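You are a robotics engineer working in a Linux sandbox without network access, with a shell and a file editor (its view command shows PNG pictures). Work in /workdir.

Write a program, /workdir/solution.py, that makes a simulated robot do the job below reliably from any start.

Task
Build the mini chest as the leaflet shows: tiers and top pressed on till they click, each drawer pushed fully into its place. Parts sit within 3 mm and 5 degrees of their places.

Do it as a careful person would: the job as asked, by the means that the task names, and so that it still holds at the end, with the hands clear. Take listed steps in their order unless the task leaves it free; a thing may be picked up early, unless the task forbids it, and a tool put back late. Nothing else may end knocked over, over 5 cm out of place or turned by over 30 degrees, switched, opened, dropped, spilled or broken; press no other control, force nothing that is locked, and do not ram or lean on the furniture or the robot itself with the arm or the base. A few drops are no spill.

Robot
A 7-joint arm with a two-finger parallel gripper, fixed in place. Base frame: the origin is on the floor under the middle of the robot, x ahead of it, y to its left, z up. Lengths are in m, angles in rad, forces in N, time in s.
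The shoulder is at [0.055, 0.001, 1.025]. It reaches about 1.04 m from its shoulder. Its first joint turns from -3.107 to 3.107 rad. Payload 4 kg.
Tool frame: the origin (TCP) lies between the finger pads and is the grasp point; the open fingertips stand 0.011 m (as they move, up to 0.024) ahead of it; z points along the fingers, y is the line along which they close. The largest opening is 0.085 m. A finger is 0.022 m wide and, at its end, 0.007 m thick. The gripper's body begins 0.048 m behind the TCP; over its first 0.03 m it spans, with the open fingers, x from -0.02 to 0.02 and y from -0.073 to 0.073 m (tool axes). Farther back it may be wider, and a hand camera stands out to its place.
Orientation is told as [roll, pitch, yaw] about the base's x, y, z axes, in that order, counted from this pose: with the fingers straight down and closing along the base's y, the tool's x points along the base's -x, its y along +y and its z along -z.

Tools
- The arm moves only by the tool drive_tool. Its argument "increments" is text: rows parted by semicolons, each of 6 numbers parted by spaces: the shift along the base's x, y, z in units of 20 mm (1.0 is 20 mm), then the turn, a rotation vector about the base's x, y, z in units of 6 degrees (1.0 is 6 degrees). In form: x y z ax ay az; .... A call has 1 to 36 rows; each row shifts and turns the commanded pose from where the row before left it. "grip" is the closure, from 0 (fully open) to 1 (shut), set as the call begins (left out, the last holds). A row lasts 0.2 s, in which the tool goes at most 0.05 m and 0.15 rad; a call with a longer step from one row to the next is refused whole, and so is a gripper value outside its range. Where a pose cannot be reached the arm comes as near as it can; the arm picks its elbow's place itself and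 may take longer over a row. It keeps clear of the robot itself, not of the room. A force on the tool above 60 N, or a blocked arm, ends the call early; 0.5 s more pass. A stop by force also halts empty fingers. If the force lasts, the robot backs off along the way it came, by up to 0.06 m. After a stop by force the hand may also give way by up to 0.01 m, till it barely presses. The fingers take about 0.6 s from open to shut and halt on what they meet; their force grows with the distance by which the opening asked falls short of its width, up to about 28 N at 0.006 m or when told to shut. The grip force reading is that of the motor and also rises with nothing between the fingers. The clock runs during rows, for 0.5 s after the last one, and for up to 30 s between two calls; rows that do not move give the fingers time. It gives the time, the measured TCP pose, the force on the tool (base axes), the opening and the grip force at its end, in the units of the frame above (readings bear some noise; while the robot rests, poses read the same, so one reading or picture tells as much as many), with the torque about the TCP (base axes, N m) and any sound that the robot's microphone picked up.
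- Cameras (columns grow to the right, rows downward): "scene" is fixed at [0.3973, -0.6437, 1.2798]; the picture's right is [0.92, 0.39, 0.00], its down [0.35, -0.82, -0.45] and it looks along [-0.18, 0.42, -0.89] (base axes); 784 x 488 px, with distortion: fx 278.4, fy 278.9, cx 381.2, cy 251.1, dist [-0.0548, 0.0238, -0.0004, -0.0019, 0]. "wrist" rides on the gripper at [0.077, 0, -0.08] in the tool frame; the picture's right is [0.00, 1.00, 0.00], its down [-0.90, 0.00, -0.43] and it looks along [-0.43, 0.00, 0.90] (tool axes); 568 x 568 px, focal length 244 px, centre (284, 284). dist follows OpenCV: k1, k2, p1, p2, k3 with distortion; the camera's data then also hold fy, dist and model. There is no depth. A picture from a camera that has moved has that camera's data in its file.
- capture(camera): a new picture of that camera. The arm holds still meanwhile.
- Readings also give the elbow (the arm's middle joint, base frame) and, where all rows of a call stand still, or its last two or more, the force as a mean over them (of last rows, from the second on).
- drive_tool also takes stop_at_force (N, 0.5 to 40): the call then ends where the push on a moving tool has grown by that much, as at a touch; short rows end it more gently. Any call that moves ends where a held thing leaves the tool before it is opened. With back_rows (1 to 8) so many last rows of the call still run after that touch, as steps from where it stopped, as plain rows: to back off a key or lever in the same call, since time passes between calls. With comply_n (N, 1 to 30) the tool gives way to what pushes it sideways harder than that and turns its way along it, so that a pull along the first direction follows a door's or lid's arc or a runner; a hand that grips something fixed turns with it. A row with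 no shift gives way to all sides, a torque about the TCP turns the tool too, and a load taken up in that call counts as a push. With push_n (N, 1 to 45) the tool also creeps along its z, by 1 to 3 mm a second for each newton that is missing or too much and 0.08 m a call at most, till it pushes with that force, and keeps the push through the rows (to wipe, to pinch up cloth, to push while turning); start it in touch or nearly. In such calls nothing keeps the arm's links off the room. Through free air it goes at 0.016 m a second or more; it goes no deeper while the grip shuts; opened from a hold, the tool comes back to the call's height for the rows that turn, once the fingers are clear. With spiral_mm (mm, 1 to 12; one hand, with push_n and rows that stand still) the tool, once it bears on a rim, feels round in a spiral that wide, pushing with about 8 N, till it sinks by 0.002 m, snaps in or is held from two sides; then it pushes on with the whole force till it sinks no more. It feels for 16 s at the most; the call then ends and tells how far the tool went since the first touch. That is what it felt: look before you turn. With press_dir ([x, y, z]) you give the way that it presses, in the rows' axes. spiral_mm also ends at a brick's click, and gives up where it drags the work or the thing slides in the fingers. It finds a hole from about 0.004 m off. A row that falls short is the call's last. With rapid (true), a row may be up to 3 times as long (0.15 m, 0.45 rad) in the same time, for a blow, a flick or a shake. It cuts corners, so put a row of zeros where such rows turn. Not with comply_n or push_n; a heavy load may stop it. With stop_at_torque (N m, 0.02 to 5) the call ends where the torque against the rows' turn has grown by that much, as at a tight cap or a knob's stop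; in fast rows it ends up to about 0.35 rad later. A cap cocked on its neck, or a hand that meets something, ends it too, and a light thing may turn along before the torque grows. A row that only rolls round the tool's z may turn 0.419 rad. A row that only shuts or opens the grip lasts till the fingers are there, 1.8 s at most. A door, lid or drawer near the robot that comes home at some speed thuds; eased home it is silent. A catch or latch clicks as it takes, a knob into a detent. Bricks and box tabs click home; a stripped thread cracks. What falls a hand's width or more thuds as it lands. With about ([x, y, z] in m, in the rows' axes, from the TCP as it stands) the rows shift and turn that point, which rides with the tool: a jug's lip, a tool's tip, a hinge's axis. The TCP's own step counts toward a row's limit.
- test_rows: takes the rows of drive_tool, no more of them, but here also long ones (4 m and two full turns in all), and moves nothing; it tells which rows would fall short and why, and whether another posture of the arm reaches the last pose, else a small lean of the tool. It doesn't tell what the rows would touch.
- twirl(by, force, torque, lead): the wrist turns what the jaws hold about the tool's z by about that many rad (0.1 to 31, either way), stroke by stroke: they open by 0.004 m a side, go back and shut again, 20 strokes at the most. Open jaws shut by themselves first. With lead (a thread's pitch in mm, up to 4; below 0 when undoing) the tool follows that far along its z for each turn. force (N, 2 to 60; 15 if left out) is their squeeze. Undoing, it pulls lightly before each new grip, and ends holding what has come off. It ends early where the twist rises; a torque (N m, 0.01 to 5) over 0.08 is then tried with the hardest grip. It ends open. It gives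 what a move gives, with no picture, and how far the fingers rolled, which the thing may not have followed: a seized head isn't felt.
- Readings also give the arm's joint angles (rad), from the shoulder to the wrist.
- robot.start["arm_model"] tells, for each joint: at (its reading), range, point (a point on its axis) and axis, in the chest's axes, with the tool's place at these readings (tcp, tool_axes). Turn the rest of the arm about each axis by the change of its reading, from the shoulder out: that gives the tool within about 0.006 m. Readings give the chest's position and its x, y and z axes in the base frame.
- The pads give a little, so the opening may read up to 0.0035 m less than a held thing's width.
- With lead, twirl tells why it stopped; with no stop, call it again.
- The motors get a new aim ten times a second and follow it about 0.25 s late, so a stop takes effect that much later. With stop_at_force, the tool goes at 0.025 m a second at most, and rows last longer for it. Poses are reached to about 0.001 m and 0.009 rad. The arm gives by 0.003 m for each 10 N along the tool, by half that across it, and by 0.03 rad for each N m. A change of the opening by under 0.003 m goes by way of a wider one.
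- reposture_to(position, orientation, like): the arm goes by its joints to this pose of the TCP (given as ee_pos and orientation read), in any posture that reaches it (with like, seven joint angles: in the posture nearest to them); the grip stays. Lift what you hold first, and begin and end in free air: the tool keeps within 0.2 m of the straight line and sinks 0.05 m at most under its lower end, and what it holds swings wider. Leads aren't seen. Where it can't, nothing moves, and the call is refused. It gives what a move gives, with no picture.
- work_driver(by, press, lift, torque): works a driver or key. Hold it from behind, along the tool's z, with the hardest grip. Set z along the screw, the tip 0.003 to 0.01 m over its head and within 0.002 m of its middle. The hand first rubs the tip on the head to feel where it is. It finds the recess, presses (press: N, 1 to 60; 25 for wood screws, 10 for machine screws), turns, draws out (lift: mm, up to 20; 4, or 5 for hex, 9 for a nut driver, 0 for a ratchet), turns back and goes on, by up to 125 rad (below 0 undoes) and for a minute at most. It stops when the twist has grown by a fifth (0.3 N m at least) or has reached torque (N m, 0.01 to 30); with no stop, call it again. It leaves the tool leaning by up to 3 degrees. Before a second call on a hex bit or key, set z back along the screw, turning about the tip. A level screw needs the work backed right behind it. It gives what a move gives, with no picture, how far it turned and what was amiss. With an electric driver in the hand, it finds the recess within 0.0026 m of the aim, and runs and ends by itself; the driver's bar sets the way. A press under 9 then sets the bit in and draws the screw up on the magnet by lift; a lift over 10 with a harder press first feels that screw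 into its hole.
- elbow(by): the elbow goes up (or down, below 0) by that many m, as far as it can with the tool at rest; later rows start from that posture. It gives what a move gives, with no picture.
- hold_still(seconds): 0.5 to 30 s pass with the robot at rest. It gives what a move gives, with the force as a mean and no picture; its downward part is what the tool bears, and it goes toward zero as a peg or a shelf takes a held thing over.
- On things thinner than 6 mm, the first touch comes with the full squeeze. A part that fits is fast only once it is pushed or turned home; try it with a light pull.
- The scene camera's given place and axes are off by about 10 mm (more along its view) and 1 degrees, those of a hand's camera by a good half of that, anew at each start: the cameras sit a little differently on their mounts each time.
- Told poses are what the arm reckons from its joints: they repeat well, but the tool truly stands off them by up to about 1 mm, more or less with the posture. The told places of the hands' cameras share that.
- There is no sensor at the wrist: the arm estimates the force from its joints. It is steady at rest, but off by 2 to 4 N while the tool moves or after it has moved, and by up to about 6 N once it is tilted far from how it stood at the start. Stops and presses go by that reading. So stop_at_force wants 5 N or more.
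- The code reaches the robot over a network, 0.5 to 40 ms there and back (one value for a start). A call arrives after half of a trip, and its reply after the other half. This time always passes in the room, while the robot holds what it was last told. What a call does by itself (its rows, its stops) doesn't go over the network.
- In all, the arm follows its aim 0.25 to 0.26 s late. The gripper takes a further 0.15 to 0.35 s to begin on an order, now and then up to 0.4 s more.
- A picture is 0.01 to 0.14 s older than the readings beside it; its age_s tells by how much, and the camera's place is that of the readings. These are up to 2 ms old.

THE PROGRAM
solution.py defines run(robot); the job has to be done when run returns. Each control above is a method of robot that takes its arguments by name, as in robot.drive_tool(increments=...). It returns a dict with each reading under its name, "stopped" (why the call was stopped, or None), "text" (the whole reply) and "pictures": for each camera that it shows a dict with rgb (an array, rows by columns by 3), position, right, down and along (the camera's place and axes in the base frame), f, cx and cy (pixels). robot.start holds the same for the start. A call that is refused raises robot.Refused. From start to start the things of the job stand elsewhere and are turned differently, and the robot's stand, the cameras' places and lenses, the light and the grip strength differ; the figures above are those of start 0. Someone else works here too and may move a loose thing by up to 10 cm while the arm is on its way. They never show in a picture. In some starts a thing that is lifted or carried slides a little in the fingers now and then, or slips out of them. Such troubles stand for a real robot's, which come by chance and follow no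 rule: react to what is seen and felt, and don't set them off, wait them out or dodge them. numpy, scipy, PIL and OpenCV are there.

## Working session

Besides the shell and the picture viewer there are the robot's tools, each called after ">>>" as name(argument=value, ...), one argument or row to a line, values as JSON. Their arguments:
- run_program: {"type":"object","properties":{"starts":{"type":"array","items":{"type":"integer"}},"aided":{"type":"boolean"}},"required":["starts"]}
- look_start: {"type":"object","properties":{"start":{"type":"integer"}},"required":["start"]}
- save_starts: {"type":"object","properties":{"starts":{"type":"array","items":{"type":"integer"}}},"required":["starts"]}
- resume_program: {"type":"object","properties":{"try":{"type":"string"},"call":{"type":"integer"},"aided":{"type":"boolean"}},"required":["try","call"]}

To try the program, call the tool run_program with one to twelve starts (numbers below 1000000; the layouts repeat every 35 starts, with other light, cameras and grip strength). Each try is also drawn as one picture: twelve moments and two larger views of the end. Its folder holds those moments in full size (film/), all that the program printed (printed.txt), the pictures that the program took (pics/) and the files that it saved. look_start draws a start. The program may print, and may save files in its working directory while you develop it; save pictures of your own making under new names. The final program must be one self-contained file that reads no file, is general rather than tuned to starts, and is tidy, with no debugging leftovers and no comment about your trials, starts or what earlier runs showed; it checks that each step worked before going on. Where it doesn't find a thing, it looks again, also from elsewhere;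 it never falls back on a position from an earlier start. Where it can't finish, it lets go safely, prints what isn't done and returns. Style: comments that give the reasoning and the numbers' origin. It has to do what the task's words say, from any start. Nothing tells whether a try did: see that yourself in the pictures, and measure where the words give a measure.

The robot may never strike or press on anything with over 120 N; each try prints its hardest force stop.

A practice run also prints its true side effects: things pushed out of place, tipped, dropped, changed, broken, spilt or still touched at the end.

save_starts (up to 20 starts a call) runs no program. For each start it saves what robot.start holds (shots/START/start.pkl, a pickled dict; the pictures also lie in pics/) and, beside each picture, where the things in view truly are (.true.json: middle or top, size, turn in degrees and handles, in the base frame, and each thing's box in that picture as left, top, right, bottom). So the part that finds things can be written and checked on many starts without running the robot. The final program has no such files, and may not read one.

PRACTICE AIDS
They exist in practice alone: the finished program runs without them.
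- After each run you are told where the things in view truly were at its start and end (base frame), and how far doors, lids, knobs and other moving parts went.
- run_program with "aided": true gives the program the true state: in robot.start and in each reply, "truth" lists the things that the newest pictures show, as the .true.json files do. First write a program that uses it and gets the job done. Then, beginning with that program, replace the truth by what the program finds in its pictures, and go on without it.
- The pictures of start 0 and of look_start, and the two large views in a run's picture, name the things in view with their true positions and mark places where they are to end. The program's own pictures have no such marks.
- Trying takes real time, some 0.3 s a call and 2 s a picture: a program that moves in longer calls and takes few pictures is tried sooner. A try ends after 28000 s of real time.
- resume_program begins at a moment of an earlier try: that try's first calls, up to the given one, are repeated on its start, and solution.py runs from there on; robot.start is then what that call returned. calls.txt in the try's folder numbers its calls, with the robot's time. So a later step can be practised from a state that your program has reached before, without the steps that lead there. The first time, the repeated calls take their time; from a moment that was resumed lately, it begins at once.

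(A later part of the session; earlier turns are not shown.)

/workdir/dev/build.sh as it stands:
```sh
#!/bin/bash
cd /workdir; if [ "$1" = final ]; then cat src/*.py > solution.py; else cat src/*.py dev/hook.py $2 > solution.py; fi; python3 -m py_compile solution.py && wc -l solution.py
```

```bash
cd /workdir && cat src/b_vision.py
```

```text
# ---------------------------------------------------------------------------
# Seeing
# ---------------------------------------------------------------------------

def camera_pose(picture):
    axes = np.array([picture["right"], picture["down"], picture["along"]]).T
    return pose(Rotation.from_matrix(axes).as_matrix(), picture["position"])


def tints_of(rgb):
    """For each pixel (log R/G, log B/G), and the log of its brightest channel."""
    logs = np.log(cv2.GaussianBlur(rgb.astype(np.float32), (0, 0), 0.9) + 4)
    return logs[..., [0, 2]] - logs[..., [1]], logs.max(2)


def white_balance(rgb):
    """How far light and camera shift all tints: the shift that finds most of both board and wood."""
    tint, brightness = tints_of(rgb)
    sample = tint[brightness > np.log(55)]
    bins = np.arange(-0.25, 0.251, 0.01)
    board, wood = (cv2.GaussianBlur(np.histogram2d(*(sample - np.mean(TINTS[colour], 0)).T, bins)[0], (0, 0), 2)
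                   for colour in ("board", "wood"))
    return bins[np.array(np.unravel_index((board * np.sqrt(wood)).argmax(), board.shape))] + 0.005


def colour_shares(rgb, balance):
    """For each pixel, how surely it has each of COLOURS."""
    tint, brightness = tints_of(rgb)
    # Highlights clip towards pure white under any light, so the balance fades out in them.
    tint -= np.clip((np.log(260) - brightness[..., None]) / 0.25, 0, 1) * balance.astype(np.float32)
    shares = []
    for start, end in np.array(list(TINTS.values()), np.float32):
        line = end - start
        part = np.clip((tint - start) @ line / (line @ line), 0, 1)
        miss = tint - start - part[..., None] * line
        # Tints scatter by about 0.05, the deeper ones more: little light is left in a channel.
        width = 0.05 + 0.07 * part * np.linalg.norm(line)
        shares.append(np.exp(-0.5 * (miss[..., 0] ** 2 + miss[..., 1] ** 2) / width ** 2))
    shares = np.stack(shares, -1)
    return shares / (shares.sum(-1, keepdims=True) + 0.002)


class View:
    """A picture with its camera's pose; for the hand camera, also what the hand hides."""

    def __init__(self, picture, camera, tool=None, gap=None, balance=None):
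        self.picture, self.tool, self.gap = picture, tool, gap
        self.balance = white_balance(picture["rgb"]) if balance is None else balance
        self.image = cv2.GaussianBlur(picture["rgb"].astype(np.float32), (0, 0), 0.6)
        self.shares = colour_shares(picture["rgb"], self.balance)
        self.focus = np.array([picture["f"], picture.get("fy", picture["f"])])
        # The given centre counts from the picture's corner, not from the first pixel's middle.
        self.centre = np.array([picture["cx"], picture["cy"]]) - 0.5
        self.place(camera)

    def place(self, camera):
        self.camera = camera
        self.covered = np.zeros(self.image.shape[:2], np.uint8)
        if self.tool is None:
            return
        finger = finger_boxes(self.gap)
        links = np.r_[corners(finger[2]), corners(boxes((-20, 20, 4, 70, -76, -62))[0])]
        pieces = [corners(finger[0]), corners(finger[1]), links]
        pieces += [piece * (1, -1, 1) for piece in pieces]
        pieces.append(corners(boxes((-19, 19, -36, 36, -80, -55))[0]))
        for piece in pieces:
            hull = cv2.convexHull(self.pixels(apply(self.tool, piece)).round().astype(np.int32))
            cv2.fillConvexPoly(self.covered, hull, 1)
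        self.covered = cv2.dilate(self.covered, np.ones((7, 7)))

    def pixels(self, points):
        """Lens distortion is left out: only the scene camera has it, and that only aims the hand."""
        local = apply(inverse(self.camera), points)
        return local[:, :2] / np.maximum(local[:, 2:], 5 * MM) * self.focus + self.centre

    def shows(self, pixels):
        rows, columns = self.covered.shape
        inside = ((pixels > 3) & (pixels < (columns - 4, rows - 4))).all(1)
        u, v = pixels[inside].round().astype(int).T
        inside[inside] = self.covered[v, u] == 0
        return inside

    def share(self, pixels, tints):
        rows, columns = self.covered.shape
        u = np.clip(pixels[..., 0].round().astype(int), 0, columns - 1)
        v = np.clip(pixels[..., 1].round().astype(int), 0, rows - 1)
        return self.shares[v, u, tints]

    def allows(self, pixels, tints):
        """Like share, but more lenient: glare and blur make any colour look like wood or white."""
        pale = self.share(pixels, COLOURS.index("wood")) + self.share(pixels, COLOURS.index("white"))
        coloured = np.asarray(tints) > COLOURS.index("white")
        return self.share(pixels, tints) + 0.6 * coloured * pale

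    def of_upright_faces(self):
        """The view with the board's tint counted as white: an upright white face takes it on."""
        view = copy.copy(self)
        view.shares = self.shares.copy()
        view.shares[..., COLOURS.index("white")] += self.shares[..., COLOURS.index("board")]
        return view

    def plan(self, image, grid, height):
        """What an image of the picture's size has at the points of a level grid (x, y) at this height."""
        flat = grid.reshape(-1, 2)
        pixels = self.pixels(np.c_[flat, np.full(len(flat), height)])
        shown, values = self.shows(pixels), np.zeros(len(flat), np.float32)
        u, v = pixels[shown].round().astype(int).T
        values[shown] = image[v, u]
        return values.reshape(grid.shape[:2])


def cast(solid, eye, rays):
    """Where each ray first meets a box: in ray lengths (or inf), the box, the face's axis."""
    rays = np.where(np.abs(rays) < 1e-9, 1e-9, rays)[:, None]
    low, high = (solid[:, 0] - eye) / rays, (solid[:, 1] - eye) / rays
    near = np.minimum(low, high)
    enter, leave = near.max(2), np.maximum(low, high).min(2)
    enter[(enter >= leave) | (leave < 0)] = np.inf
    rows, box = np.arange(len(rays)), enter.argmin(1)
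    return enter[rows, box], box, near[rows, box].argmax(1)


class Edges:
    """A shape's edges as one view should show them, and the picture's edges near each.

    For every visible point of the shape, `found` holds the offsets in pixels, along
    `normals`, of the best few edges, and `merit` how well each agrees with the model.
    """

    def __init__(self, view, shape, T, others, reach):
        to_camera = inverse(view.camera) @ T
        eye = inverse(to_camera)[:3, 3]
        facing = cast(shape.solid, eye, shape.points - eye)[0] > 0.997
        points, along = shape.points[facing], shape.along[facing]
        world = apply(T, points)
        pixels = view.pixels(world)
        seen = view.shows(pixels)
        for solid, place in others:
            back = inverse(place)
            there = apply(back, view.camera[:3, 3])
            seen &= cast(solid, there, apply(back, world) - there)[0] > 0.98
        self.visible = seen.sum() / max(len(seen), 1)
        self.points, self.pixels = points[seen], pixels[seen]
        tangents = view.pixels(apply(T, self.points + 1e-4 * along[seen])) - self.pixels
        tangents /= np.linalg.norm(tangents, axis=1, keepdims=True) + 1e-12
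        self.normals = tangents[:, ::-1] * (-1, 1)

        # How far each edge moves along its normal for a small shift or turn of the shape.
        local = apply(to_camera, self.points)
        slope = self.normals * view.focus / local[:, 2:]
        slope = np.c_[slope, -(slope * local[:, :2]).sum(1) / local[:, 2]] @ to_camera[:3, :3]
        self.jacobian = np.c_[slope, np.cross(self.points, slope)]

        self.found, self.merit = np.zeros((2, len(self.points), 4))
        if len(self.points):
            sides = [self._side(view, shape, T, eye, to_camera, step) for step in (-1.2, 1.2)]
            self._search(view, tangents, sides, reach)

    def _side(self, view, shape, T, eye, to_camera, step):
        """What the model has beside each edge: its colour (-1 for nothing), and if it faces up."""
        plane = (self.pixels + step * self.normals - view.centre) / view.focus
        rays = np.c_[plane, np.ones(len(plane))] @ to_camera[:3, :3]
        distance, box, axis = cast(shape.solid, eye, rays)
        hit = np.isfinite(distance)
        return np.where(hit, shape.tints[box], -1), hit & (np.abs(T[2, axis]) > 0.8)

    def _search(self, view, tangents, sides, reach):
        steps = np.arange(-reach - 1, reach + 1.01, 0.5)
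        line = self.pixels[:, None] + steps[:, None] * self.normals[:, None]
        profile = sum(cv2.remap(view.image, (line + k * tangents[:, None]).astype(np.float32), None,
                                cv2.INTER_CUBIC, borderMode=cv2.BORDER_REPLICATE) for k in (-1.5, 0, 1.5)) / 3
        change = profile[:, 2:] - profile[:, :-2]
        size = np.linalg.norm(change, axis=2)
        before, here, after = size[:, :-2], size[:, 1:-1], size[:, 2:]
        place = steps[2:-2] + 0.25 * (before - after) / np.minimum(before - 2 * here + after, -1e-6)
        # Grain makes steps of about 2 grey levels; from 6 on an edge is real.
        merit = here ** 2 / (here ** 2 + 6 ** 2) * ((here > before) & (here >= after))
        (tint_a, up_a), (tint_b, up_b) = sides
        own = np.maximum(tint_a, tint_b)
        for tint, step in ((tint_a, -1.5), (tint_b, 1.5)):
            beside = line[:, 2:-2] + step * self.normals[:, None]
            merit *= np.where(tint[:, None] < 0, 1 - 0.5 * view.share(beside, own[:, None]),
                              0.25 + 0.75 * view.allows(beside, tint[:, None]))
        # Light comes from above: within one colour, a rim is brighter than the wall beside it.
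        expected = (up_b.astype(int) - up_a) * (tint_a == tint_b)
        merit *= np.where(change[:, 1:-1].sum(2) * expected[:, None] < 0, 0.4, 1)
        best = np.argsort(-merit, axis=1)[:, :4]
        self.merit = np.take_along_axis(merit, best, 1)
        self.found = np.where(self.merit > 0, np.take_along_axis(place, best, 1), 0)

    def nearest(self, width):
        """For each point the offset of the edge that suits it best, and that edge's weight."""
        weight = self.merit * np.exp(-0.5 * (self.found / width) ** 2)
        rows, best = np.arange(len(weight)), weight.argmax(1)
        return self.found[rows, best], weight[rows, best]


Fit = namedtuple("Fit", "pose quality visible")
# Quality is the edges' mean merit. A true fit has 0.65 to 0.9 (the dull plinth from 0.45),
# a chance fit about 0.3, and one that lies half on the true thing up to 0.6.
GOOD_FIT, SURE_FIT = 0.42, 0.62


def rough_fit(edges, start, scatter):
    """The small motion that lays most edges on edges of the picture (cross-entropy search).

    Walls are a few pixels thick, so plain descent would catch on a neighbouring edge.
    """
    rng = np.random.default_rng(0)
    keep = rng.permutation(len(edges.points))[:220]
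    jacobian, found, merit = edges.jacobian[keep], edges.found[keep], edges.merit[keep]
    bins = np.arange(-40, 40.1, 0.5)
    mean, covariance = np.zeros(6), np.diag(scatter ** 2)
    for _ in range(8):
        samples = rng.multivariate_normal(mean, covariance, 900, check_valid="ignore")
        moves = samples @ jacobian.T
        width = np.clip(0.4 * moves.std(0).mean(), 0.7, 3)
        table = (merit[..., None] * np.exp(-0.5 * ((bins - found[..., None]) / width) ** 2)).max(1)
        index = np.clip(((moves - bins[0]) * 2).round().astype(int), 0, len(bins) - 1)
        score = table[np.arange(len(keep)), index].mean(1) - 0.004 * (((start + samples) / scatter) ** 2).sum(1)
        elite = samples[np.argsort(-score)[:45]]
        mean, covariance = elite.mean(0), 1.5 * np.cov(elite.T)
    return mean


def fit(view, shape, guess, scatter, others=(), rounds=2):
    """The shape's pose near `guess`, which may be off by about `scatter` (one sigma)."""
    T = guess
    for _ in range(rounds):
        edges = Edges(view, shape, T, others, 3)
        if len(edges.points) < 20:
            return Fit(guess, 0.0, 0.0)
        reach = np.clip(2 * np.linalg.norm(edges.jacobian * scatter, axis=1).mean(), 4, 36)
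        T = T @ nudge(rough_fit(Edges(view, shape, T, others, int(reach)), offset(guess, T), scatter))
    for width in (1.5, 1.0, 0.7, 0.7):
        edges = Edges(view, shape, T, others, 3)
        if len(edges.points) < 20:
            return Fit(guess, 0.0, 0.0)
        found, weight = edges.nearest(width)
        # Neighbouring points err together, so each counts as good to a whole pixel only.
        weighted = edges.jacobian.T * weight
        T = T @ nudge(np.linalg.solve(weighted @ edges.jacobian + np.diag(scatter ** -2.0),
                                      weighted @ found - offset(guess, T) / scatter ** 2))
    return Fit(T, edges.nearest(1.0)[1].mean(), edges.visible)


def level_grid(middle, half, cell):
    steps = np.arange(-half, half, cell)
    return np.stack(np.meshgrid(steps, steps), -1) + middle[:2]


def footprints(view, shape, colour, height, most):
    """Upright poses at this height where the colour fills the shape's outline, best first."""
    cell = 3 * MM
    grid = level_grid(view.camera[:3, 3], min(0.48, 1.6 * (view.camera[2, 3] - height)), cell)
    # A point is under the part only if both it and the point above it look like the part.
    tall = shape.points[:, 2].max()
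    share = view.shares[..., COLOURS.index(colour)]
    under = np.minimum(view.plan(share, grid, height + 3 * MM), view.plan(share, grid, height + tall - 3 * MM))
    if under.sum() * cell ** 2 < 0.001:
        return []
    half = shape.bounds[1, :2]
    around = level_grid(np.full(2, cell / 2), 32.5 * cell, cell)
    yaws, scores = np.arange(0, 180, 10) * DEG, []
    for yaw in yaws:
        beyond = (np.abs(around @ turn("z", yaw)[:2, :2]) - half).max(2)
        inside, ring = beyond < 0, (beyond > 2 * MM) & (beyond < 10 * MM)
        scores.append(cv2.filter2D(under, -1, (inside / inside.sum() - 0.7 * ring / ring.sum()).astype(np.float32)))
    score, which = np.max(scores, 0), np.argmax(scores, 0)
    poses = []
    while len(poses) < most and score.max() > 0.25:
        at = np.unravel_index(score.argmax(), score.shape)
        poses.append(shift(*grid[at], height) @ turn("z", yaws[which[at]]))
        score[np.linalg.norm(grid - grid[at], axis=2) < 1.3 * half.min()] = 0
    return poses


ANY_TURNS = Rotation.random(5000, random_state=0).as_matrix()  # some 10 degrees apart


def silhouettes(view, shape, colour, known, most):
    """For each patch of the colour, poses any way up in which the shape has that patch's outline.

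    An outline is told by how far it extends in each of 24 directions. `known` are the
    corners of things that explain a patch already.
    """
    ways = np.array([np.cos(np.arange(0, 360, 15) * DEG), np.sin(np.arange(0, 360, 15) * DEG)])
    middle = shape.bounds.mean(0)
    tips = (shape.tips - middle) @ ANY_TURNS.transpose(0, 2, 1)
    mask = ((view.shares[..., COLOURS.index(colour)] > 0.4) & (view.covered == 0)).astype(np.uint8)
    for thing in known:
        cv2.fillConvexPoly(mask, cv2.convexHull(view.pixels(thing).round().astype(np.int32)), 0)
    mask = cv2.morphologyEx(mask, cv2.MORPH_OPEN, np.ones((5, 5)))
    for contour in cv2.findContours(mask, cv2.RETR_EXTERNAL, cv2.CHAIN_APPROX_SIMPLE)[0]:
        if cv2.contourArea(contour) < 400:  # a drawer's end from 0.45 m
            continue
        seen = ((contour[:, 0] - view.centre) / view.focus @ ways).max(0)
        ray, depth = np.tile([0.0, 0.0, 1.0], (len(tips), 1)), np.full((len(tips), 1), 0.4)
        for _ in range(5):
            local = tips + (ray * depth)[:, None]
            extent = (local[..., :2] / local[..., 2:] @ ways).max(1)
            ray[:, :2] += 2 * (seen - extent) @ ways.T / len(seen)
            depth = np.clip(depth * extent.mean(1, keepdims=True) / seen.mean(), 0.1, 1)
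        order, poses = np.argsort((seen - extent).std(1)), []
        while len(poses) < most:
            best = order[0]
            poses.append(view.camera @ pose(ANY_TURNS[best], ray[best] * depth[best]) @ shift(*-middle))
            # The trace of one turn against another is 1 + 2 cos(the angle between them).
            order = order[(ANY_TURNS[order] * ANY_TURNS[best]).sum((1, 2)) < 1 + 2 * np.cos(20 * DEG)]
        yield poses


def filling(view, shape, T, others):
    """How much of what the shape covers at this pose has its colour."""
    around = view.pixels(apply(T, corners(shape.bounds)))
    low, high = np.clip([around.min(0), around.max(0)], 0, view.covered.shape[::-1])
    pixels = np.stack(np.meshgrid(*np.linspace(low, high, 40).T), -1).reshape(-1, 2)
    pixels = pixels[view.shows(pixels)]
    rays = np.c_[(pixels - view.centre) / view.focus, np.ones(len(pixels))]

    def depth(solid, place):
        back = inverse(place) @ view.camera
        return cast(solid, back[:3, 3], rays @ back[:3, :3].T)[0]

    covers = depth(shape.solid, T) < np.min([np.full(len(rays), np.inf), *[depth(*other) for other in others]], 0)
    return view.allows(pixels[covers], shape.tints[0]).sum() / max(covers.sum(), 1)


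def support(view, shape, T, others=()):
    """How many pieces of the picture's edges this pose explains; that tells between unlike poses."""
    edges = Edges(view, shape, T, others, 3)
    # Edges of the model that lie behind each other have to share the one in the picture.
    apart = edges.pixels[:, None] - edges.pixels
    across = np.abs((apart * edges.normals[:, None]).sum(2))
    sharing = ((np.linalg.norm(apart, axis=2) < 4) & (across < 1.5)).sum(1)
    # An edge that is not there still finds a merit of about 0.2 in the grain.
    return ((edges.nearest(1.0)[1] - 0.2) / sharing).sum()


def right_way_round(view, part, found, others=()):
    """The fit or a half turn of it, which has nearly the same outline.

    A tier tells its front by its rail and a drawer by its knob. A fallen part may also
    lie upside down, which its inner edges tell.
    """
    shape = part.shape
    middle = shift(z=shape.points[:, 2].max() / 2)
    for axis in "yz" if part.fallen else "z":
        flip = middle @ turn(axis, np.pi) @ inverse(middle)
        turned = fit(view, shape, found.pose @ flip, spread(2, 2, 1, 0.5, 0.5, 1), others, rounds=1)
        # The body fits either way round, so each way is credited with the better of the two fits.
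        ahead = max(support(view, shape, T, others) for T in (found.pose, turned.pose @ flip))
        behind = max(support(view, shape, T, others) for T in (turned.pose, found.pose @ flip))
        # A knob that shows is worth 2 to 4; with much less, the view cannot tell.
        if behind > ahead + 0.5:
            found = turned
    return found


def blue_in(view, grid):
    """How much blue lies around each point of a grid of 1 cm, at a table's height.

    Whatever the colour cast, the board's log B/R is 0.35 or more above that of the room.
    """
    tint, brightness = tints_of(view.picture["rgb"])
    blueness = tint[..., 1] - tint[..., 0]
    blue = (blueness > np.median(blueness) + 0.3) & (brightness > np.log(45))
    return cv2.GaussianBlur(view.plan(blue, grid, TABLE_HEIGHT), (0, 0), 20)


def plinth_in(view, guesses):
    """The best fit of the plinth in its jig. Its front is the long side towards the robot."""
    fits = [fit(view, PLINTH.joined(JIG), guess, spread(7, 7, 10, 1.2, 1.2, 4)) for guess in guesses]
    best = max(fits, key=lambda found: found.quality * found.visible, default=Fit(np.eye(4), 0.0, 0.0))
    return best if best.pose[:2, 1] @ best.pose[:2, 3] > 0 else best._replace(pose=best.pose @ HALF_TURN)


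def leaflet_in(views, jig):
    """The leaflet's pose behind the board, at which it is white inside its outline only; or None."""
    def outline(margin):
        # The foot, and the sides as far up as the table is behind them.
        foot = [(x, 0, -margin) for x in np.linspace(-0.2, 0.2, 21)]
        return foot + [(side * (SHEET_HALF + margin), 0, z) for side in (-1, 1) for z in np.linspace(0.01, 0.1, 10)]

    marks = np.array([outline(side * 3 * MM) + outline(side * 10 * MM) for side in (-1, 1)])
    feet = np.array(list(itertools.product(range(-100, 101, 4), range(100, 201, 4), [-9]))) * MM
    least, best = 25, None  # about the marks along a third of the outline
    for yaw in np.arange(-10, 11) * DEG:
        stance = turn("z", yaw) @ SHEET_LEAN
        points = apply(jig, apply(stance, marks) + feet[:, None, None])
        score = 0
        for view in views:
            pixels = view.pixels(points.reshape(-1, 3))
            white = view.share(pixels, COLOURS.index("white")).reshape(points.shape[:3])
            score += ((white[:, 0] - white[:, 1]) * view.shows(pixels).reshape(white.shape).all(1)).sum(1)
        if score.max() > least:
            least, best = score.max(), jig @ shift(*feet[score.argmax()]) @ stance
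    return best


def calibrate(views, poses, mount, plinth):
    """The camera's mount and the plinth's pose that explain all views of it together.

    `poses` are the plinth's poses as fitted in each view alone. Also gives the median
    miss in pixels.
    """
    for width in (1.0, 1.0, 0.7):
        marks = []
        for view, seen_at in zip(views, poses):
            edges = Edges(view, PLINTH, seen_at, [(JIG.solid, seen_at)], 3)
            found, weight = edges.nearest(width)
            marks.append((view, edges.points, edges.pixels + found[:, None] * edges.normals,
                          edges.normals, np.sqrt(weight)))

        def misses(x):
            result = []
            for view, points, pixels, normals, weight in marks:
                local = apply(inverse(view.tool @ mount @ nudge(x[:6])) @ plinth @ nudge(x[6:]), points)
                model = local[:, :2] / local[:, 2:] * view.focus + view.centre
                result.append(((model - pixels) * normals).sum(1) * weight)
            return np.concatenate(result)

        # The board is level, which leaves the plinth its place and its heading.
        def level(x):
            return np.r_[x[:9], 0, 0, x[9]]

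        result = least_squares(lambda x: misses(level(x)), np.zeros(10), loss="soft_l1", f_scale=0.3, x_scale=1e-3)
        mount, plinth = mount @ nudge(result.x[:6]), plinth @ nudge(level(result.x)[6:])
        for view in views:
            view.place(view.tool @ mount)
        poses = [plinth] * len(views)
    return mount, plinth, np.median(np.abs(result.fun))
```

```bash
cd /workdir && cat src/c_arm.py src/d_bench.py
```

```text
# ---------------------------------------------------------------------------
# Moving
# ---------------------------------------------------------------------------

# From the robot's arm model: the wrist lies 0.31 m behind the TCP, and the elbow's
# limits keep it between 0.244 and 0.735 m from the shoulder.
SHOULDER = np.array([0.055, 0.001, 1.025])
WRIST_BACK, NEAREST, FARTHEST = 0.31, 0.25, 0.72
MOST_ROWS = 36
FORCE_DRIFT = 4  # N that the force reading may be off after a move


def wrist_of(tool):
    return tool[:3, 3] - WRIST_BACK * tool[:3, 2] - SHOULDER


def in_reach(tool):
    return NEAREST <= np.linalg.norm(wrist_of(tool)) <= FARTHEST


def within_reach(tool):
    """The pose, drawn in or out on its level as far as the arm needs."""
    wrist = wrist_of(tool)
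    level = np.linalg.norm(wrist[:2])
    least, most = np.sqrt(np.maximum(np.array([NEAREST, FARTHEST]) ** 2 - wrist[2] ** 2, 0.2 ** 2))
    return shift(*wrist[:2] * (np.clip(level, least, most) / level - 1)) @ tool


def heading_of(tool):
    """Where the side opposite the camera points; the same as the yaw for a part."""
    return np.arctan2(-tool[0, 1], tool[1, 1])


def bearing_of(tool):
    return np.arctan2(*wrist_of(tool)[1::-1])


def twist_of(tool):
    """About the last joint's angle: zero with the camera on the side away from the robot."""
    return wrap(heading_of(tool) - bearing_of(tool) - np.pi)


def rows_along(start, path, step, turn_step):
    rows = []
    for goal in path:
        move = goal[:3, 3] - start[:3, 3]
        spin = Rotation.from_matrix(goal[:3, :3] @ start[:3, :3].T).as_rotvec()
        count = max(1, int(np.ceil(max(np.linalg.norm(move) / step, np.linalg.norm(spin) / turn_step))))
        rows += [" ".join(f"{v:.5f}" for v in np.r_[move / (20 * MM), spin / (6 * DEG)] / count)] * count
        start = goal
    return rows


class Arm:
    def __init__(self, robot):
        self.robot, self.reading = robot, robot.start
        self.aim = self.tool  # where the rows sent so far are reckoned to hold the tool
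        self.mount = inverse(self.tool) @ camera_pose(robot.start["pictures"]["wrist"])
        self.balance = None  # the camera's white balance, once a view of the board has given it
        self.snaps = self.pops = 0  # how often a joint was heard to click home, and to let go
        self.jolted = False  # whether the chest may have been knocked since it was last seen

    @property
    def tool(self):
        return shift(*self.reading["ee_pos"]) @ turn("xyz", self.reading["orientation"]) @ FINGERS_DOWN

    @property
    def gap(self):
        return self.reading["finger_gap"]

    def _listen(self, reply):
        heard = str(reply.get("heard", ""))
        self.snaps += heard.count("snap")
        self.pops += heard.count("pop")
        self.jolted |= "pop" in heard
        return reply

    def view(self):
        picture = self._listen(self.robot.capture(camera="wrist"))["pictures"]["wrist"]
        return View(picture, self.tool @ self.mount, self.tool, self.gap, self.balance)

    def move(self, *path, opening=None, step=40 * MM, rest=1, **options):
        """Goes through the poses, then rests for some rows. Returns why it stopped, or None."""
        path = [*path, *[path[-1]] * rest]
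        rows = rows_along(self.aim, path, step, 8 * DEG)
        if opening is not None:
            options["grip"] = float(np.clip(1 - opening / MAX_GAP, 0, 1))
        for first in range(0, len(rows), MOST_ROWS):
            increments = ";".join(rows[first:first + MOST_ROWS])
            self.reading = self._listen(self.robot.drive_tool(increments=increments, **options))
            if self.reading["stopped"]:
                break
        self.aim = self.tool if self.reading["stopped"] else self._aim_after(path[-1])
        return self.reading["stopped"]

    def _aim_after(self, goal):
        if self.miss(goal) < 2.5 * MM:
            # A small miss is partly sag, which lasts, and partly the motors' steps of a tenth
            # of a degree, which do not. So the next move makes up for half of it only.
            return goal @ nudge(0.5 * offset(goal, self.tool))
        # Where something holds the tool off, the motors go on aiming at the goal.
        push = self.reading["ft_force"] @ (self.tool - goal)[:3, 3] / self.miss(goal)
        return goal if push > FORCE_DRIFT else self.tool

    def miss(self, goal):
        return np.linalg.norm(goal[:3, 3] - self.tool[:3, 3])

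    def set_fingers(self, opening):
        # Up to 0.75 s pass before the fingers start, and a whole stroke takes 0.6 s.
        self.move(self.aim, opening=opening, rest=3)

    def press(self, depth):
        """Aims this much lower for a moment; the arm's give makes 1.6 N or more of each millimetre.

        Under a load the hand also strains away from the robot, with a quarter of that load.
        Some 5 N sideways at its top pry the chest's joints open, so the press leans inwards.
        """
        start, bearing = self.aim, bearing_of(self.aim)
        low = shift(-0.15 * depth * np.cos(bearing), -0.15 * depth * np.sin(bearing), -depth) @ start
        self.move(low, low, low, start, step=2 * MM)

    @property
    def contorted(self):
        """Whether the elbow has swung far aside or the wrist has flipped, as happens close to the robot."""
        _, _, upper_arm, _, forearm, _, _ = self.reading["joint angles"]
        return max(abs(upper_arm), abs(forearm)) > 60 * DEG

    def reposture(self, goal):
        """Goes there by the joints, ending with the elbow up and the wrist in the arm's plane."""
        orientation = Rotation.from_matrix((goal @ FINGERS_DOWN)[:3, :3]).as_euler("xyz")
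        like = [float(bearing_of(goal)), 0.3, 0, 1.5, 0, 1.35, float(twist_of(goal))]
        try:
            self.reading = self._listen(self.robot.reposture_to(position=goal[:3, 3].tolist(),
                                                                orientation=orientation.tolist(), like=like))
        except self.robot.Refused:
            return False
        self.aim = self.tool
        return True

    def turns_to(self, goal):
        """The changes of heading that end at this pose's, the easiest for the last joint first.

        That joint ends at 175 degrees either way; a swing of the elbow adds some 35 more.
        """
        *_, forearm, wrist, last = self.reading["joint angles"]
        now = twist_of(self.tool)
        now += 2 * np.pi * np.round((last + forearm * np.cos(wrist) - now) / (2 * np.pi))
        twists = [t for t in twist_of(goal) + 2 * np.pi * np.arange(-1, 2) if abs(t) < 215 * DEG]
        twists.sort(key=lambda t: abs(t) + 0.1 * abs(t - now))
        return [t - now + bearing_of(goal) - bearing_of(self.tool) for t in twists]

    def can_follow(self, path, then=()):
        stride = int(np.ceil(len(path) / (MOST_ROWS - 2 - len(then))))
        rows = rows_along(self.aim, [*path[::stride], path[-1], *then], np.inf, np.inf)
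        return "would fall short" not in self._listen(self.robot.test_rows(increments=";".join(rows)))


def arc(start, goal):
    """Points between two poses that lead around the robot, not over it."""
    ends = [(np.hypot(x, y), np.arctan2(y, x), z) for x, y, z in (start[:3, 3] - SHOULDER, goal[:3, 3] - SHOULDER)]
    return [SHOULDER + (radius * np.cos(bearing), radius * np.sin(bearing), z)
            for radius, bearing, z in np.linspace(*ends, 10)[1:-1]]


def sweep(start, goal, turn_by, via=()):
    """Poses from start to goal, a row apart, with the heading changing by `turn_by`."""
    line = np.array([start[:3, 3], *via, goal[:3, 3]])
    run = np.r_[0, np.cumsum(np.linalg.norm(np.diff(line[:, :2], axis=0), axis=1) + 1e-9)]
    level = turn("z", -heading_of(start)) @ pose(start[:3, :3])
    tilt = offset(level, turn("z", -heading_of(goal)) @ pose(goal[:3, :3]))
    count = int(np.ceil(max(run[-1] / (35 * MM), (abs(turn_by) + np.linalg.norm(tilt)) / (7.5 * DEG))))
    return [shift(*(np.interp(s * run[-1], run, axis) for axis in line.T))
            @ turn("z", heading_of(start) + s * turn_by) @ level @ nudge(s * tilt)
            for s in np.linspace(0, 1, count + 1)]


# ---------------------------------------------------------------------------
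# What is where, and where there is room
# ---------------------------------------------------------------------------

LANES = boxes((-84, 84, -168, -45, 0, 200))[0]  # what the hand needs in front of the chest

ROUGH = spread(5, 5, 5, 5, 5, 6)       # a pose from an outline
TUMBLED = spread(6, 6, 6, 9, 9, 9)     # the same, where any side may be up
CLOSE = spread(3, 3, 3, 3, 3, 3)       # a pose from an earlier fit
FLAT = spread(2, 2, 0.4, 0.2, 0.2, 2)  # a thing that stands on the board


def clearance(points, obstacles):
    """A lower bound of the distance from the points to some (pose, box); below zero inside."""
    least = np.inf
    for T, box in obstacles:
        local = apply(inverse(T), points)
        least = min(least, np.maximum(box[0] - local, local - box[1]).max(1).min())
    return least


def level_at(T, height):
    return shift(T[0, 3], T[1, 3], height) @ turn("z", heading_of(T))


def stance(shape, up):
    """The shape's pose on the origin with that axis upwards which is nearest to its direction `up`."""
    axis = up * (np.abs(up) == np.abs(up).max())
    turned = pose(Rotation.align_vectors([0, 0, 1], axis)[0].as_matrix())
    tips = apply(turned, shape.tips)
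    return shift(*-(tips.min(0) + tips.max(0))[:2] / 2, -tips[:, 2].min()) @ turned


def demand(part):
    """The quality from which a part counts as seen. In poor light a true fit falls short, so each miss lowers it."""
    return max(SURE_FIT - 0.05 * part.misses, GOOD_FIT + 0.05)


class Bench:
    """The chest as far as it is built, and the parts that are still loose."""

    def __init__(self, plinth):
        self.jig = self.chest = plinth
        self.level = plinth[2, 3]
        # Until the leaflet has been seen, it may stand anywhere behind the board.
        self.leaflet = (plinth @ shift(0, BOARD[1, 1], BOARD[0, 2]) @ SHEET_LEAN, SHEET_BOX * (1.5, 1, 1))
        self.built, self.height = PLINTH, PLINTH_HEIGHT
        self.drawers = []  # (part, its place in the chest)
        self.loose = [Part("tier", row[0]) for row in LEAFLET] + [Part("top", "white")]
        self.loose += [Part("drawer", colour) for row in LEAFLET for colour in row[1:]]

    @property
    def seat(self):
        """Where the next tier or the top belongs."""
        return self.chest @ shift(z=self.height)

    def drawer_at(self, home):
        return next((part for part, place in self.drawers if place is home), None)

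    def placed(self, but=None):
        return [part for part in self.loose if part.sure and part is not but]

    def ground(self):
        return [(self.jig, BOARD), (self.jig, TABLE)]

    def tall(self):
        return [self.leaflet, (self.chest, self.built.bounds)]

    def fixtures(self):
        """The leaflet, the jig, and the chest with its pegs and knobs."""
        top = self.built.bounds[1, 2] / MM
        chest = boxes((-68, 68, -45, 45, 0, min(top, self.height / MM)), *pegs(top - 6))
        knob = boxes((-7, 7, 0, 11, -7, 7))[0] + KNOB
        return [self.leaflet, (self.jig, JIG.bounds), *[(self.chest, box) for box in chest],
                *[(self.chest @ home, knob) for _, home in self.drawers]]

    def things(self, but=None):
        return self.fixtures() + [(part.pose, part.shape.bounds) for part in self.placed(but)]

    def hiders(self, but=None):
        return [(self.built.bounds[None], self.chest),
                *[(part.shape.bounds[None], part.pose) for part in self.placed(but)]]

    # -- keeping track of the loose parts --

    def update(self, view, wanted=None):
        """Measures anew the known parts that show well, then looks for those that are unknown or gone."""
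        for part in self.placed():
            ray = part.pose[:3, 3] - view.camera[:3, 3]
            steep = -ray[2] > 0.6 * np.linalg.norm(ray)
            if part is wanted or steep and Edges(view, part.shape, part.pose, self.hiders(part), 3).visible > 0.45:
                self._confirm(view, part)
        for part in self.loose:
            if not part.sure:
                self._search(view, part)

    def _measure(self, view, part, guess, scatter):
        others = self.hiders(part)
        found = fit(view, part.shape, guess, scatter, others)
        # One view is weak along its ray, so a part counts as flat on the board unless it shows otherwise.
        ray = found.pose[:3, 3] - view.camera[:3, 3]
        dropped = shift(*ray * (self.level - found.pose[2, 3]) / ray[2]) @ found.pose
        flat = fit(view, part.shape, level_at(dropped, self.level), FLAT, others, rounds=1)
        found = flat if flat.quality > found.quality - 0.03 else found
        if part.kind != "top":
            found = right_way_round(view, part, found, others)
        # A fit that has caught on the wrong wall hangs partly over something else.
        return found._replace(quality=found.quality * min(1, filling(view, part.shape, found.pose, others) / 0.85) ** 2)

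    def _note(self, view, part, found):
        sharpness = found.visible / np.linalg.norm(found.pose[:3, 3] - view.camera[:3, 3])
        if not part.sure or sharpness > 0.8 * part.sharpness:
            part.pose, part.sharpness, part.seen_in = found.pose, sharpness, view
        part.sure = True

    def _confirm(self, view, part):
        found = self._measure(view, part, part.pose, CLOSE)
        if found.quality < SURE_FIT + 0.08:
            found = max(found, self._measure(view, part, part.pose, 1.6 * ROUGH), key=lambda found: found.quality)
        if found.quality > demand(part):
            self._note(view, part, found)
        else:
            part.sure = False

    def _search(self, view, part):
        on_pegs = [self.seat] if part.fallen and part.kind != "drawer" else []
        self._adopt(view, part, footprints(view, part.shape, part.colour, self.level, 6) + on_pegs)
        if part.fallen and not part.sure:
            # It may lie any way up, and on anything.
            known = [apply(other.pose, corners(other.shape.bounds)) for other in self.placed()
                     if other.colour == part.colour]
            for guesses in silhouettes(view, part.shape, part.colour, known, 40):
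                fits = [fit(view, part.shape, guess, TUMBLED, self.hiders(part))
                        for guess in guesses if self._possible(part, guess, 30 * MM)]
                self._adopt(view, part, [found.pose for found in sorted(fits, key=lambda found: -found.quality)[:3]])

    def _adopt(self, view, part, guesses):
        fits = [self._measure(view, part, guess, ROUGH) for guess in guesses if self._possible(part, guess)]
        fits = [found for found in fits
                if found.quality > demand(part) + 0.08 * (found.visible < 0.8) and found.visible > 0.45
                and self._possible(part, found.pose)]
        if fits:
            self._note(view, part, max(fits, key=lambda found: found.quality))
            # Half of the white top looks much like a white drawer.
            for other in self.placed(part):
                other.sure = self._possible(other, other.pose)

    def _possible(self, part, T, slack=10 * MM):
        """Whether this part can be there: resting on something, and not inside what is at least as large."""
        core = apply(T, np.array([[0, 0, 8 * MM]]))
        x, y, _ = apply(inverse(self.jig), core)[0]
        larger = [(other.pose, other.shape.bounds) for other in self.placed(part)
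                  if other.kind != "drawer" or part.kind == "drawer"]
        if not (abs(x) < 0.6 and -0.26 < y < 0.3 and clearance(core, larger + self.tall()) > 0):
            return False
        beneath = [(other.pose, other.shape.bounds) for other in self.loose
                   if other is not part and other.pose is not None]
        sunk = apply(raised(T, -slack), part.shape.skin)
        return sunk[:, 2].min() > self.level + BOARD[0, 2] - 2 * slack \
            and clearance(sunk, self.ground() + self.fixtures() + beneath) < 0

    # -- ways for the hand --

    def route(self, start, goal, turn_by, body, loaded):
        """Up, across and down. `body` is the hand with its load, as points in tool axes.

        A load goes low and around the chest, so that it has no long fall if it slips.
        """
        tops = [apply(part.pose, corners(part.shape.bounds))[:, 2].max() for part in self.placed()]
        floor = max([self.level + 30 * MM, *tops]) + 15 * MM
        vias = [()]
        if loaded:
            for end in (start, goal):
                x, _, z = apply(inverse(self.jig), end[:3, 3])
                vias.append([apply(self.jig, np.array([x, -0.135, z]))])
        ways = []
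        for via in vias:
            poses = sweep(start, goal, turn_by, via)
            if loaded:
                poses = [raised(T, min(start[2, 3], goal[2, 3]) - T[2, 3]) for T in poses]
            heights = np.array([self.lifted_clear(T, body, floor)[2, 3] for T in poses])
            # The arm cuts corners, so it rises a row early and sinks a row late.
            heights = np.max([np.r_[heights[0], heights[:-1]], heights, np.r_[heights[1:], heights[-1]]], 0)
            way = [within_reach(raised(T, height - T[2, 3])) for T, height in zip(poses, heights)]
            ways.append((heights.max() + heights.mean() + 0.002 * len(way), way))
        way = min(ways, key=lambda entry: entry[0])[1]
        return [way[0], *way, way[-1], goal]

    def lifted_clear(self, tool, body, floor=0.0):
        tool = raised(tool, max(0, floor - apply(tool, body)[:, 2].min()))
        while tool[2, 3] < self.level + 0.4 and clearance(apply(within_reach(tool), body), self.tall()) < 11 * MM:
            tool = raised(tool, 10 * MM)
        return tool

    def spots(self, part, shunned=()):
        """Free places on the board for this part, near and roomy ones first."""
        outline = skin(part.shape.bounds[None] * (1, 1, 0) + (0, 0, 5 * MM), 12 * MM)
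        things = [*self.things(part), *shunned]
        spots = []
        for x, y, yaw in itertools.product(np.arange(-0.33, 0.34, 0.03), np.arange(-0.17, 0.06, 0.022),
                                           np.arange(0, 360, 30) * DEG):
            local = shift(x, y) @ turn("z", yaw)
            edge = apply(local, outline)[:, :2]
            if (edge > BOARD[0, :2]).all() and (edge < BOARD[1, :2]).all():
                spot = self.jig @ local
                # The table ends just before the board, so that edge is shunned like a thing.
                room = min(clearance(apply(spot, outline), things), edge[:, 1].min() - BOARD[0, 1])
                if room > 5 * MM:
                    way = np.linalg.norm((spot - part.pose)[:2, 3])
                    spots.append((way + 0.03 * abs(wrap(heading_of(spot) - heading_of(part.pose)))
                                  - 8 * min(room, 25 * MM), spot))
        return [spot for _, spot in sorted(spots, key=lambda entry: entry[0])]


# ---------------------------------------------------------------------------
# Grips
# ---------------------------------------------------------------------------

class Grip:
    """The tool's pose in a part's frame. With a `final` grip the part can be built in."""

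    def __init__(self, tip, heading, lean, width, final):
        self.width, self.opening = width * MM, (width + 13) * MM
        self.pose = shift(*np.array(tip) * MM) @ pointing(heading * DEG, lean * DEG) @ shift(z=-tip_ahead(self.width))
        self.pinch = shift(z=tip_ahead(self.width) - 6 * MM)  # the middle of what the pads bear on
        self.lean, self.final = lean * DEG, final
        self.failures = 0

    @property
    def skin(self):
        return hand_skin(self.opening)


def grips_for(kind):
    """Fingers astride a wall or around a drawer, leaning along it, and as deep as they go.

    A strong lean serves to reach far out, and to turn a fallen part upright.
    """
    walls = [(np.eye(4), box) for box in shape_of(kind, "white").solid]
    height, floor = {"tier": (40, 3), "top": (18, 4), "drawer": (30, 3)}[kind]
    if kind == "drawer":
        holds = [(0, y, 90, 54, False) for y in (-25, 0, 25)] + [(x, 0, 90, 3, False) for x in (-25.5, 25.5)]
        holds += [(x, y, 0, width, False) for x in (-10, 0, 10) for y, width in ((41, 3), (-46.5, 14))]
    else:
        # Only from the divider does a press bear on all four pegs.
        holds = [(0, 2, 90, 5, True)] + [(x, 0, 90, 10, False) for x in (-63, 63)]
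        holds += [(x, y, 0, 4, False) for x in (-30, 30) for y in ((43,) if kind == "tier" else (43, -43))]
    grips = []
    for (x, y, heading, width, final), lean, side in itertools.product(holds, range(-60, 61, 5), (0, 180)):
        # The fingertip's lower corner stays clear of the floor, and 9 mm or more below the rim.
        corner = 11 * abs(np.sin(lean * DEG))
        for z in np.arange(max(floor + 3.5 + corner, height - 26), height - 9 + corner):
            grip = Grip((x, y, z), heading + side, lean, width, final and abs(lean) <= 35)
            if clearance(apply(grip.pose, grip.skin), walls) > 3.4 * MM:
                # A drawer's front wall is held together with the knob, which a pad has to cover.
                across, _, ahead = apply(inverse(grip.pose), KNOB)
                if width != 14 or abs(across) < 10 * MM and ahead < tip_ahead(grip.width) - 2 * MM:
                    grips.append(grip)
                break
    if kind == "drawer":
        # Held by its front, a drawer goes 50 mm into its bay. The lower the bay, the more the hand
        # has to lean to clear the chest; the nearer the chest, the less the arm lets it.
        grips += [Grip((0, y, 8 + 0.14 * lean), 90, lean, 54, True)
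                  for y in (-25, -30) for lean in np.arange(10, 31, 2.5)]
        # From below and the front, to stand a drawer on its back end that lies upside down.
        grips += [Grip((0, -10, 17), 90 * side, lean * side, 54, False) for side in (-1, 1) for lean in (130, 140, 150)]
    return grips
```

```bash
cd /workdir && dev/build.sh final && awk 'length>120{print FILENAME": "FNR": "length}' solution.py; grep -n -i -E "open\(|pickle|truth|debug|start [0-9]|trial|earlier run|TODO" solution.py; python3 -m pyflakes solution.py 2>/dev/null; grep -n "print(" solution.py; tail -5 solution.py
```

```text
1832 solution.py
1806:                print(f"{name}: {trouble}")
1828:        print("Not done: " + ", ".join(name for name, *_ in steps) if steps else "The chest is built.")
        print("Not done: " + ", ".join(name for name, *_ in steps) if steps else "The chest is built.")


def run(robot):
    Builder(robot).build()
```

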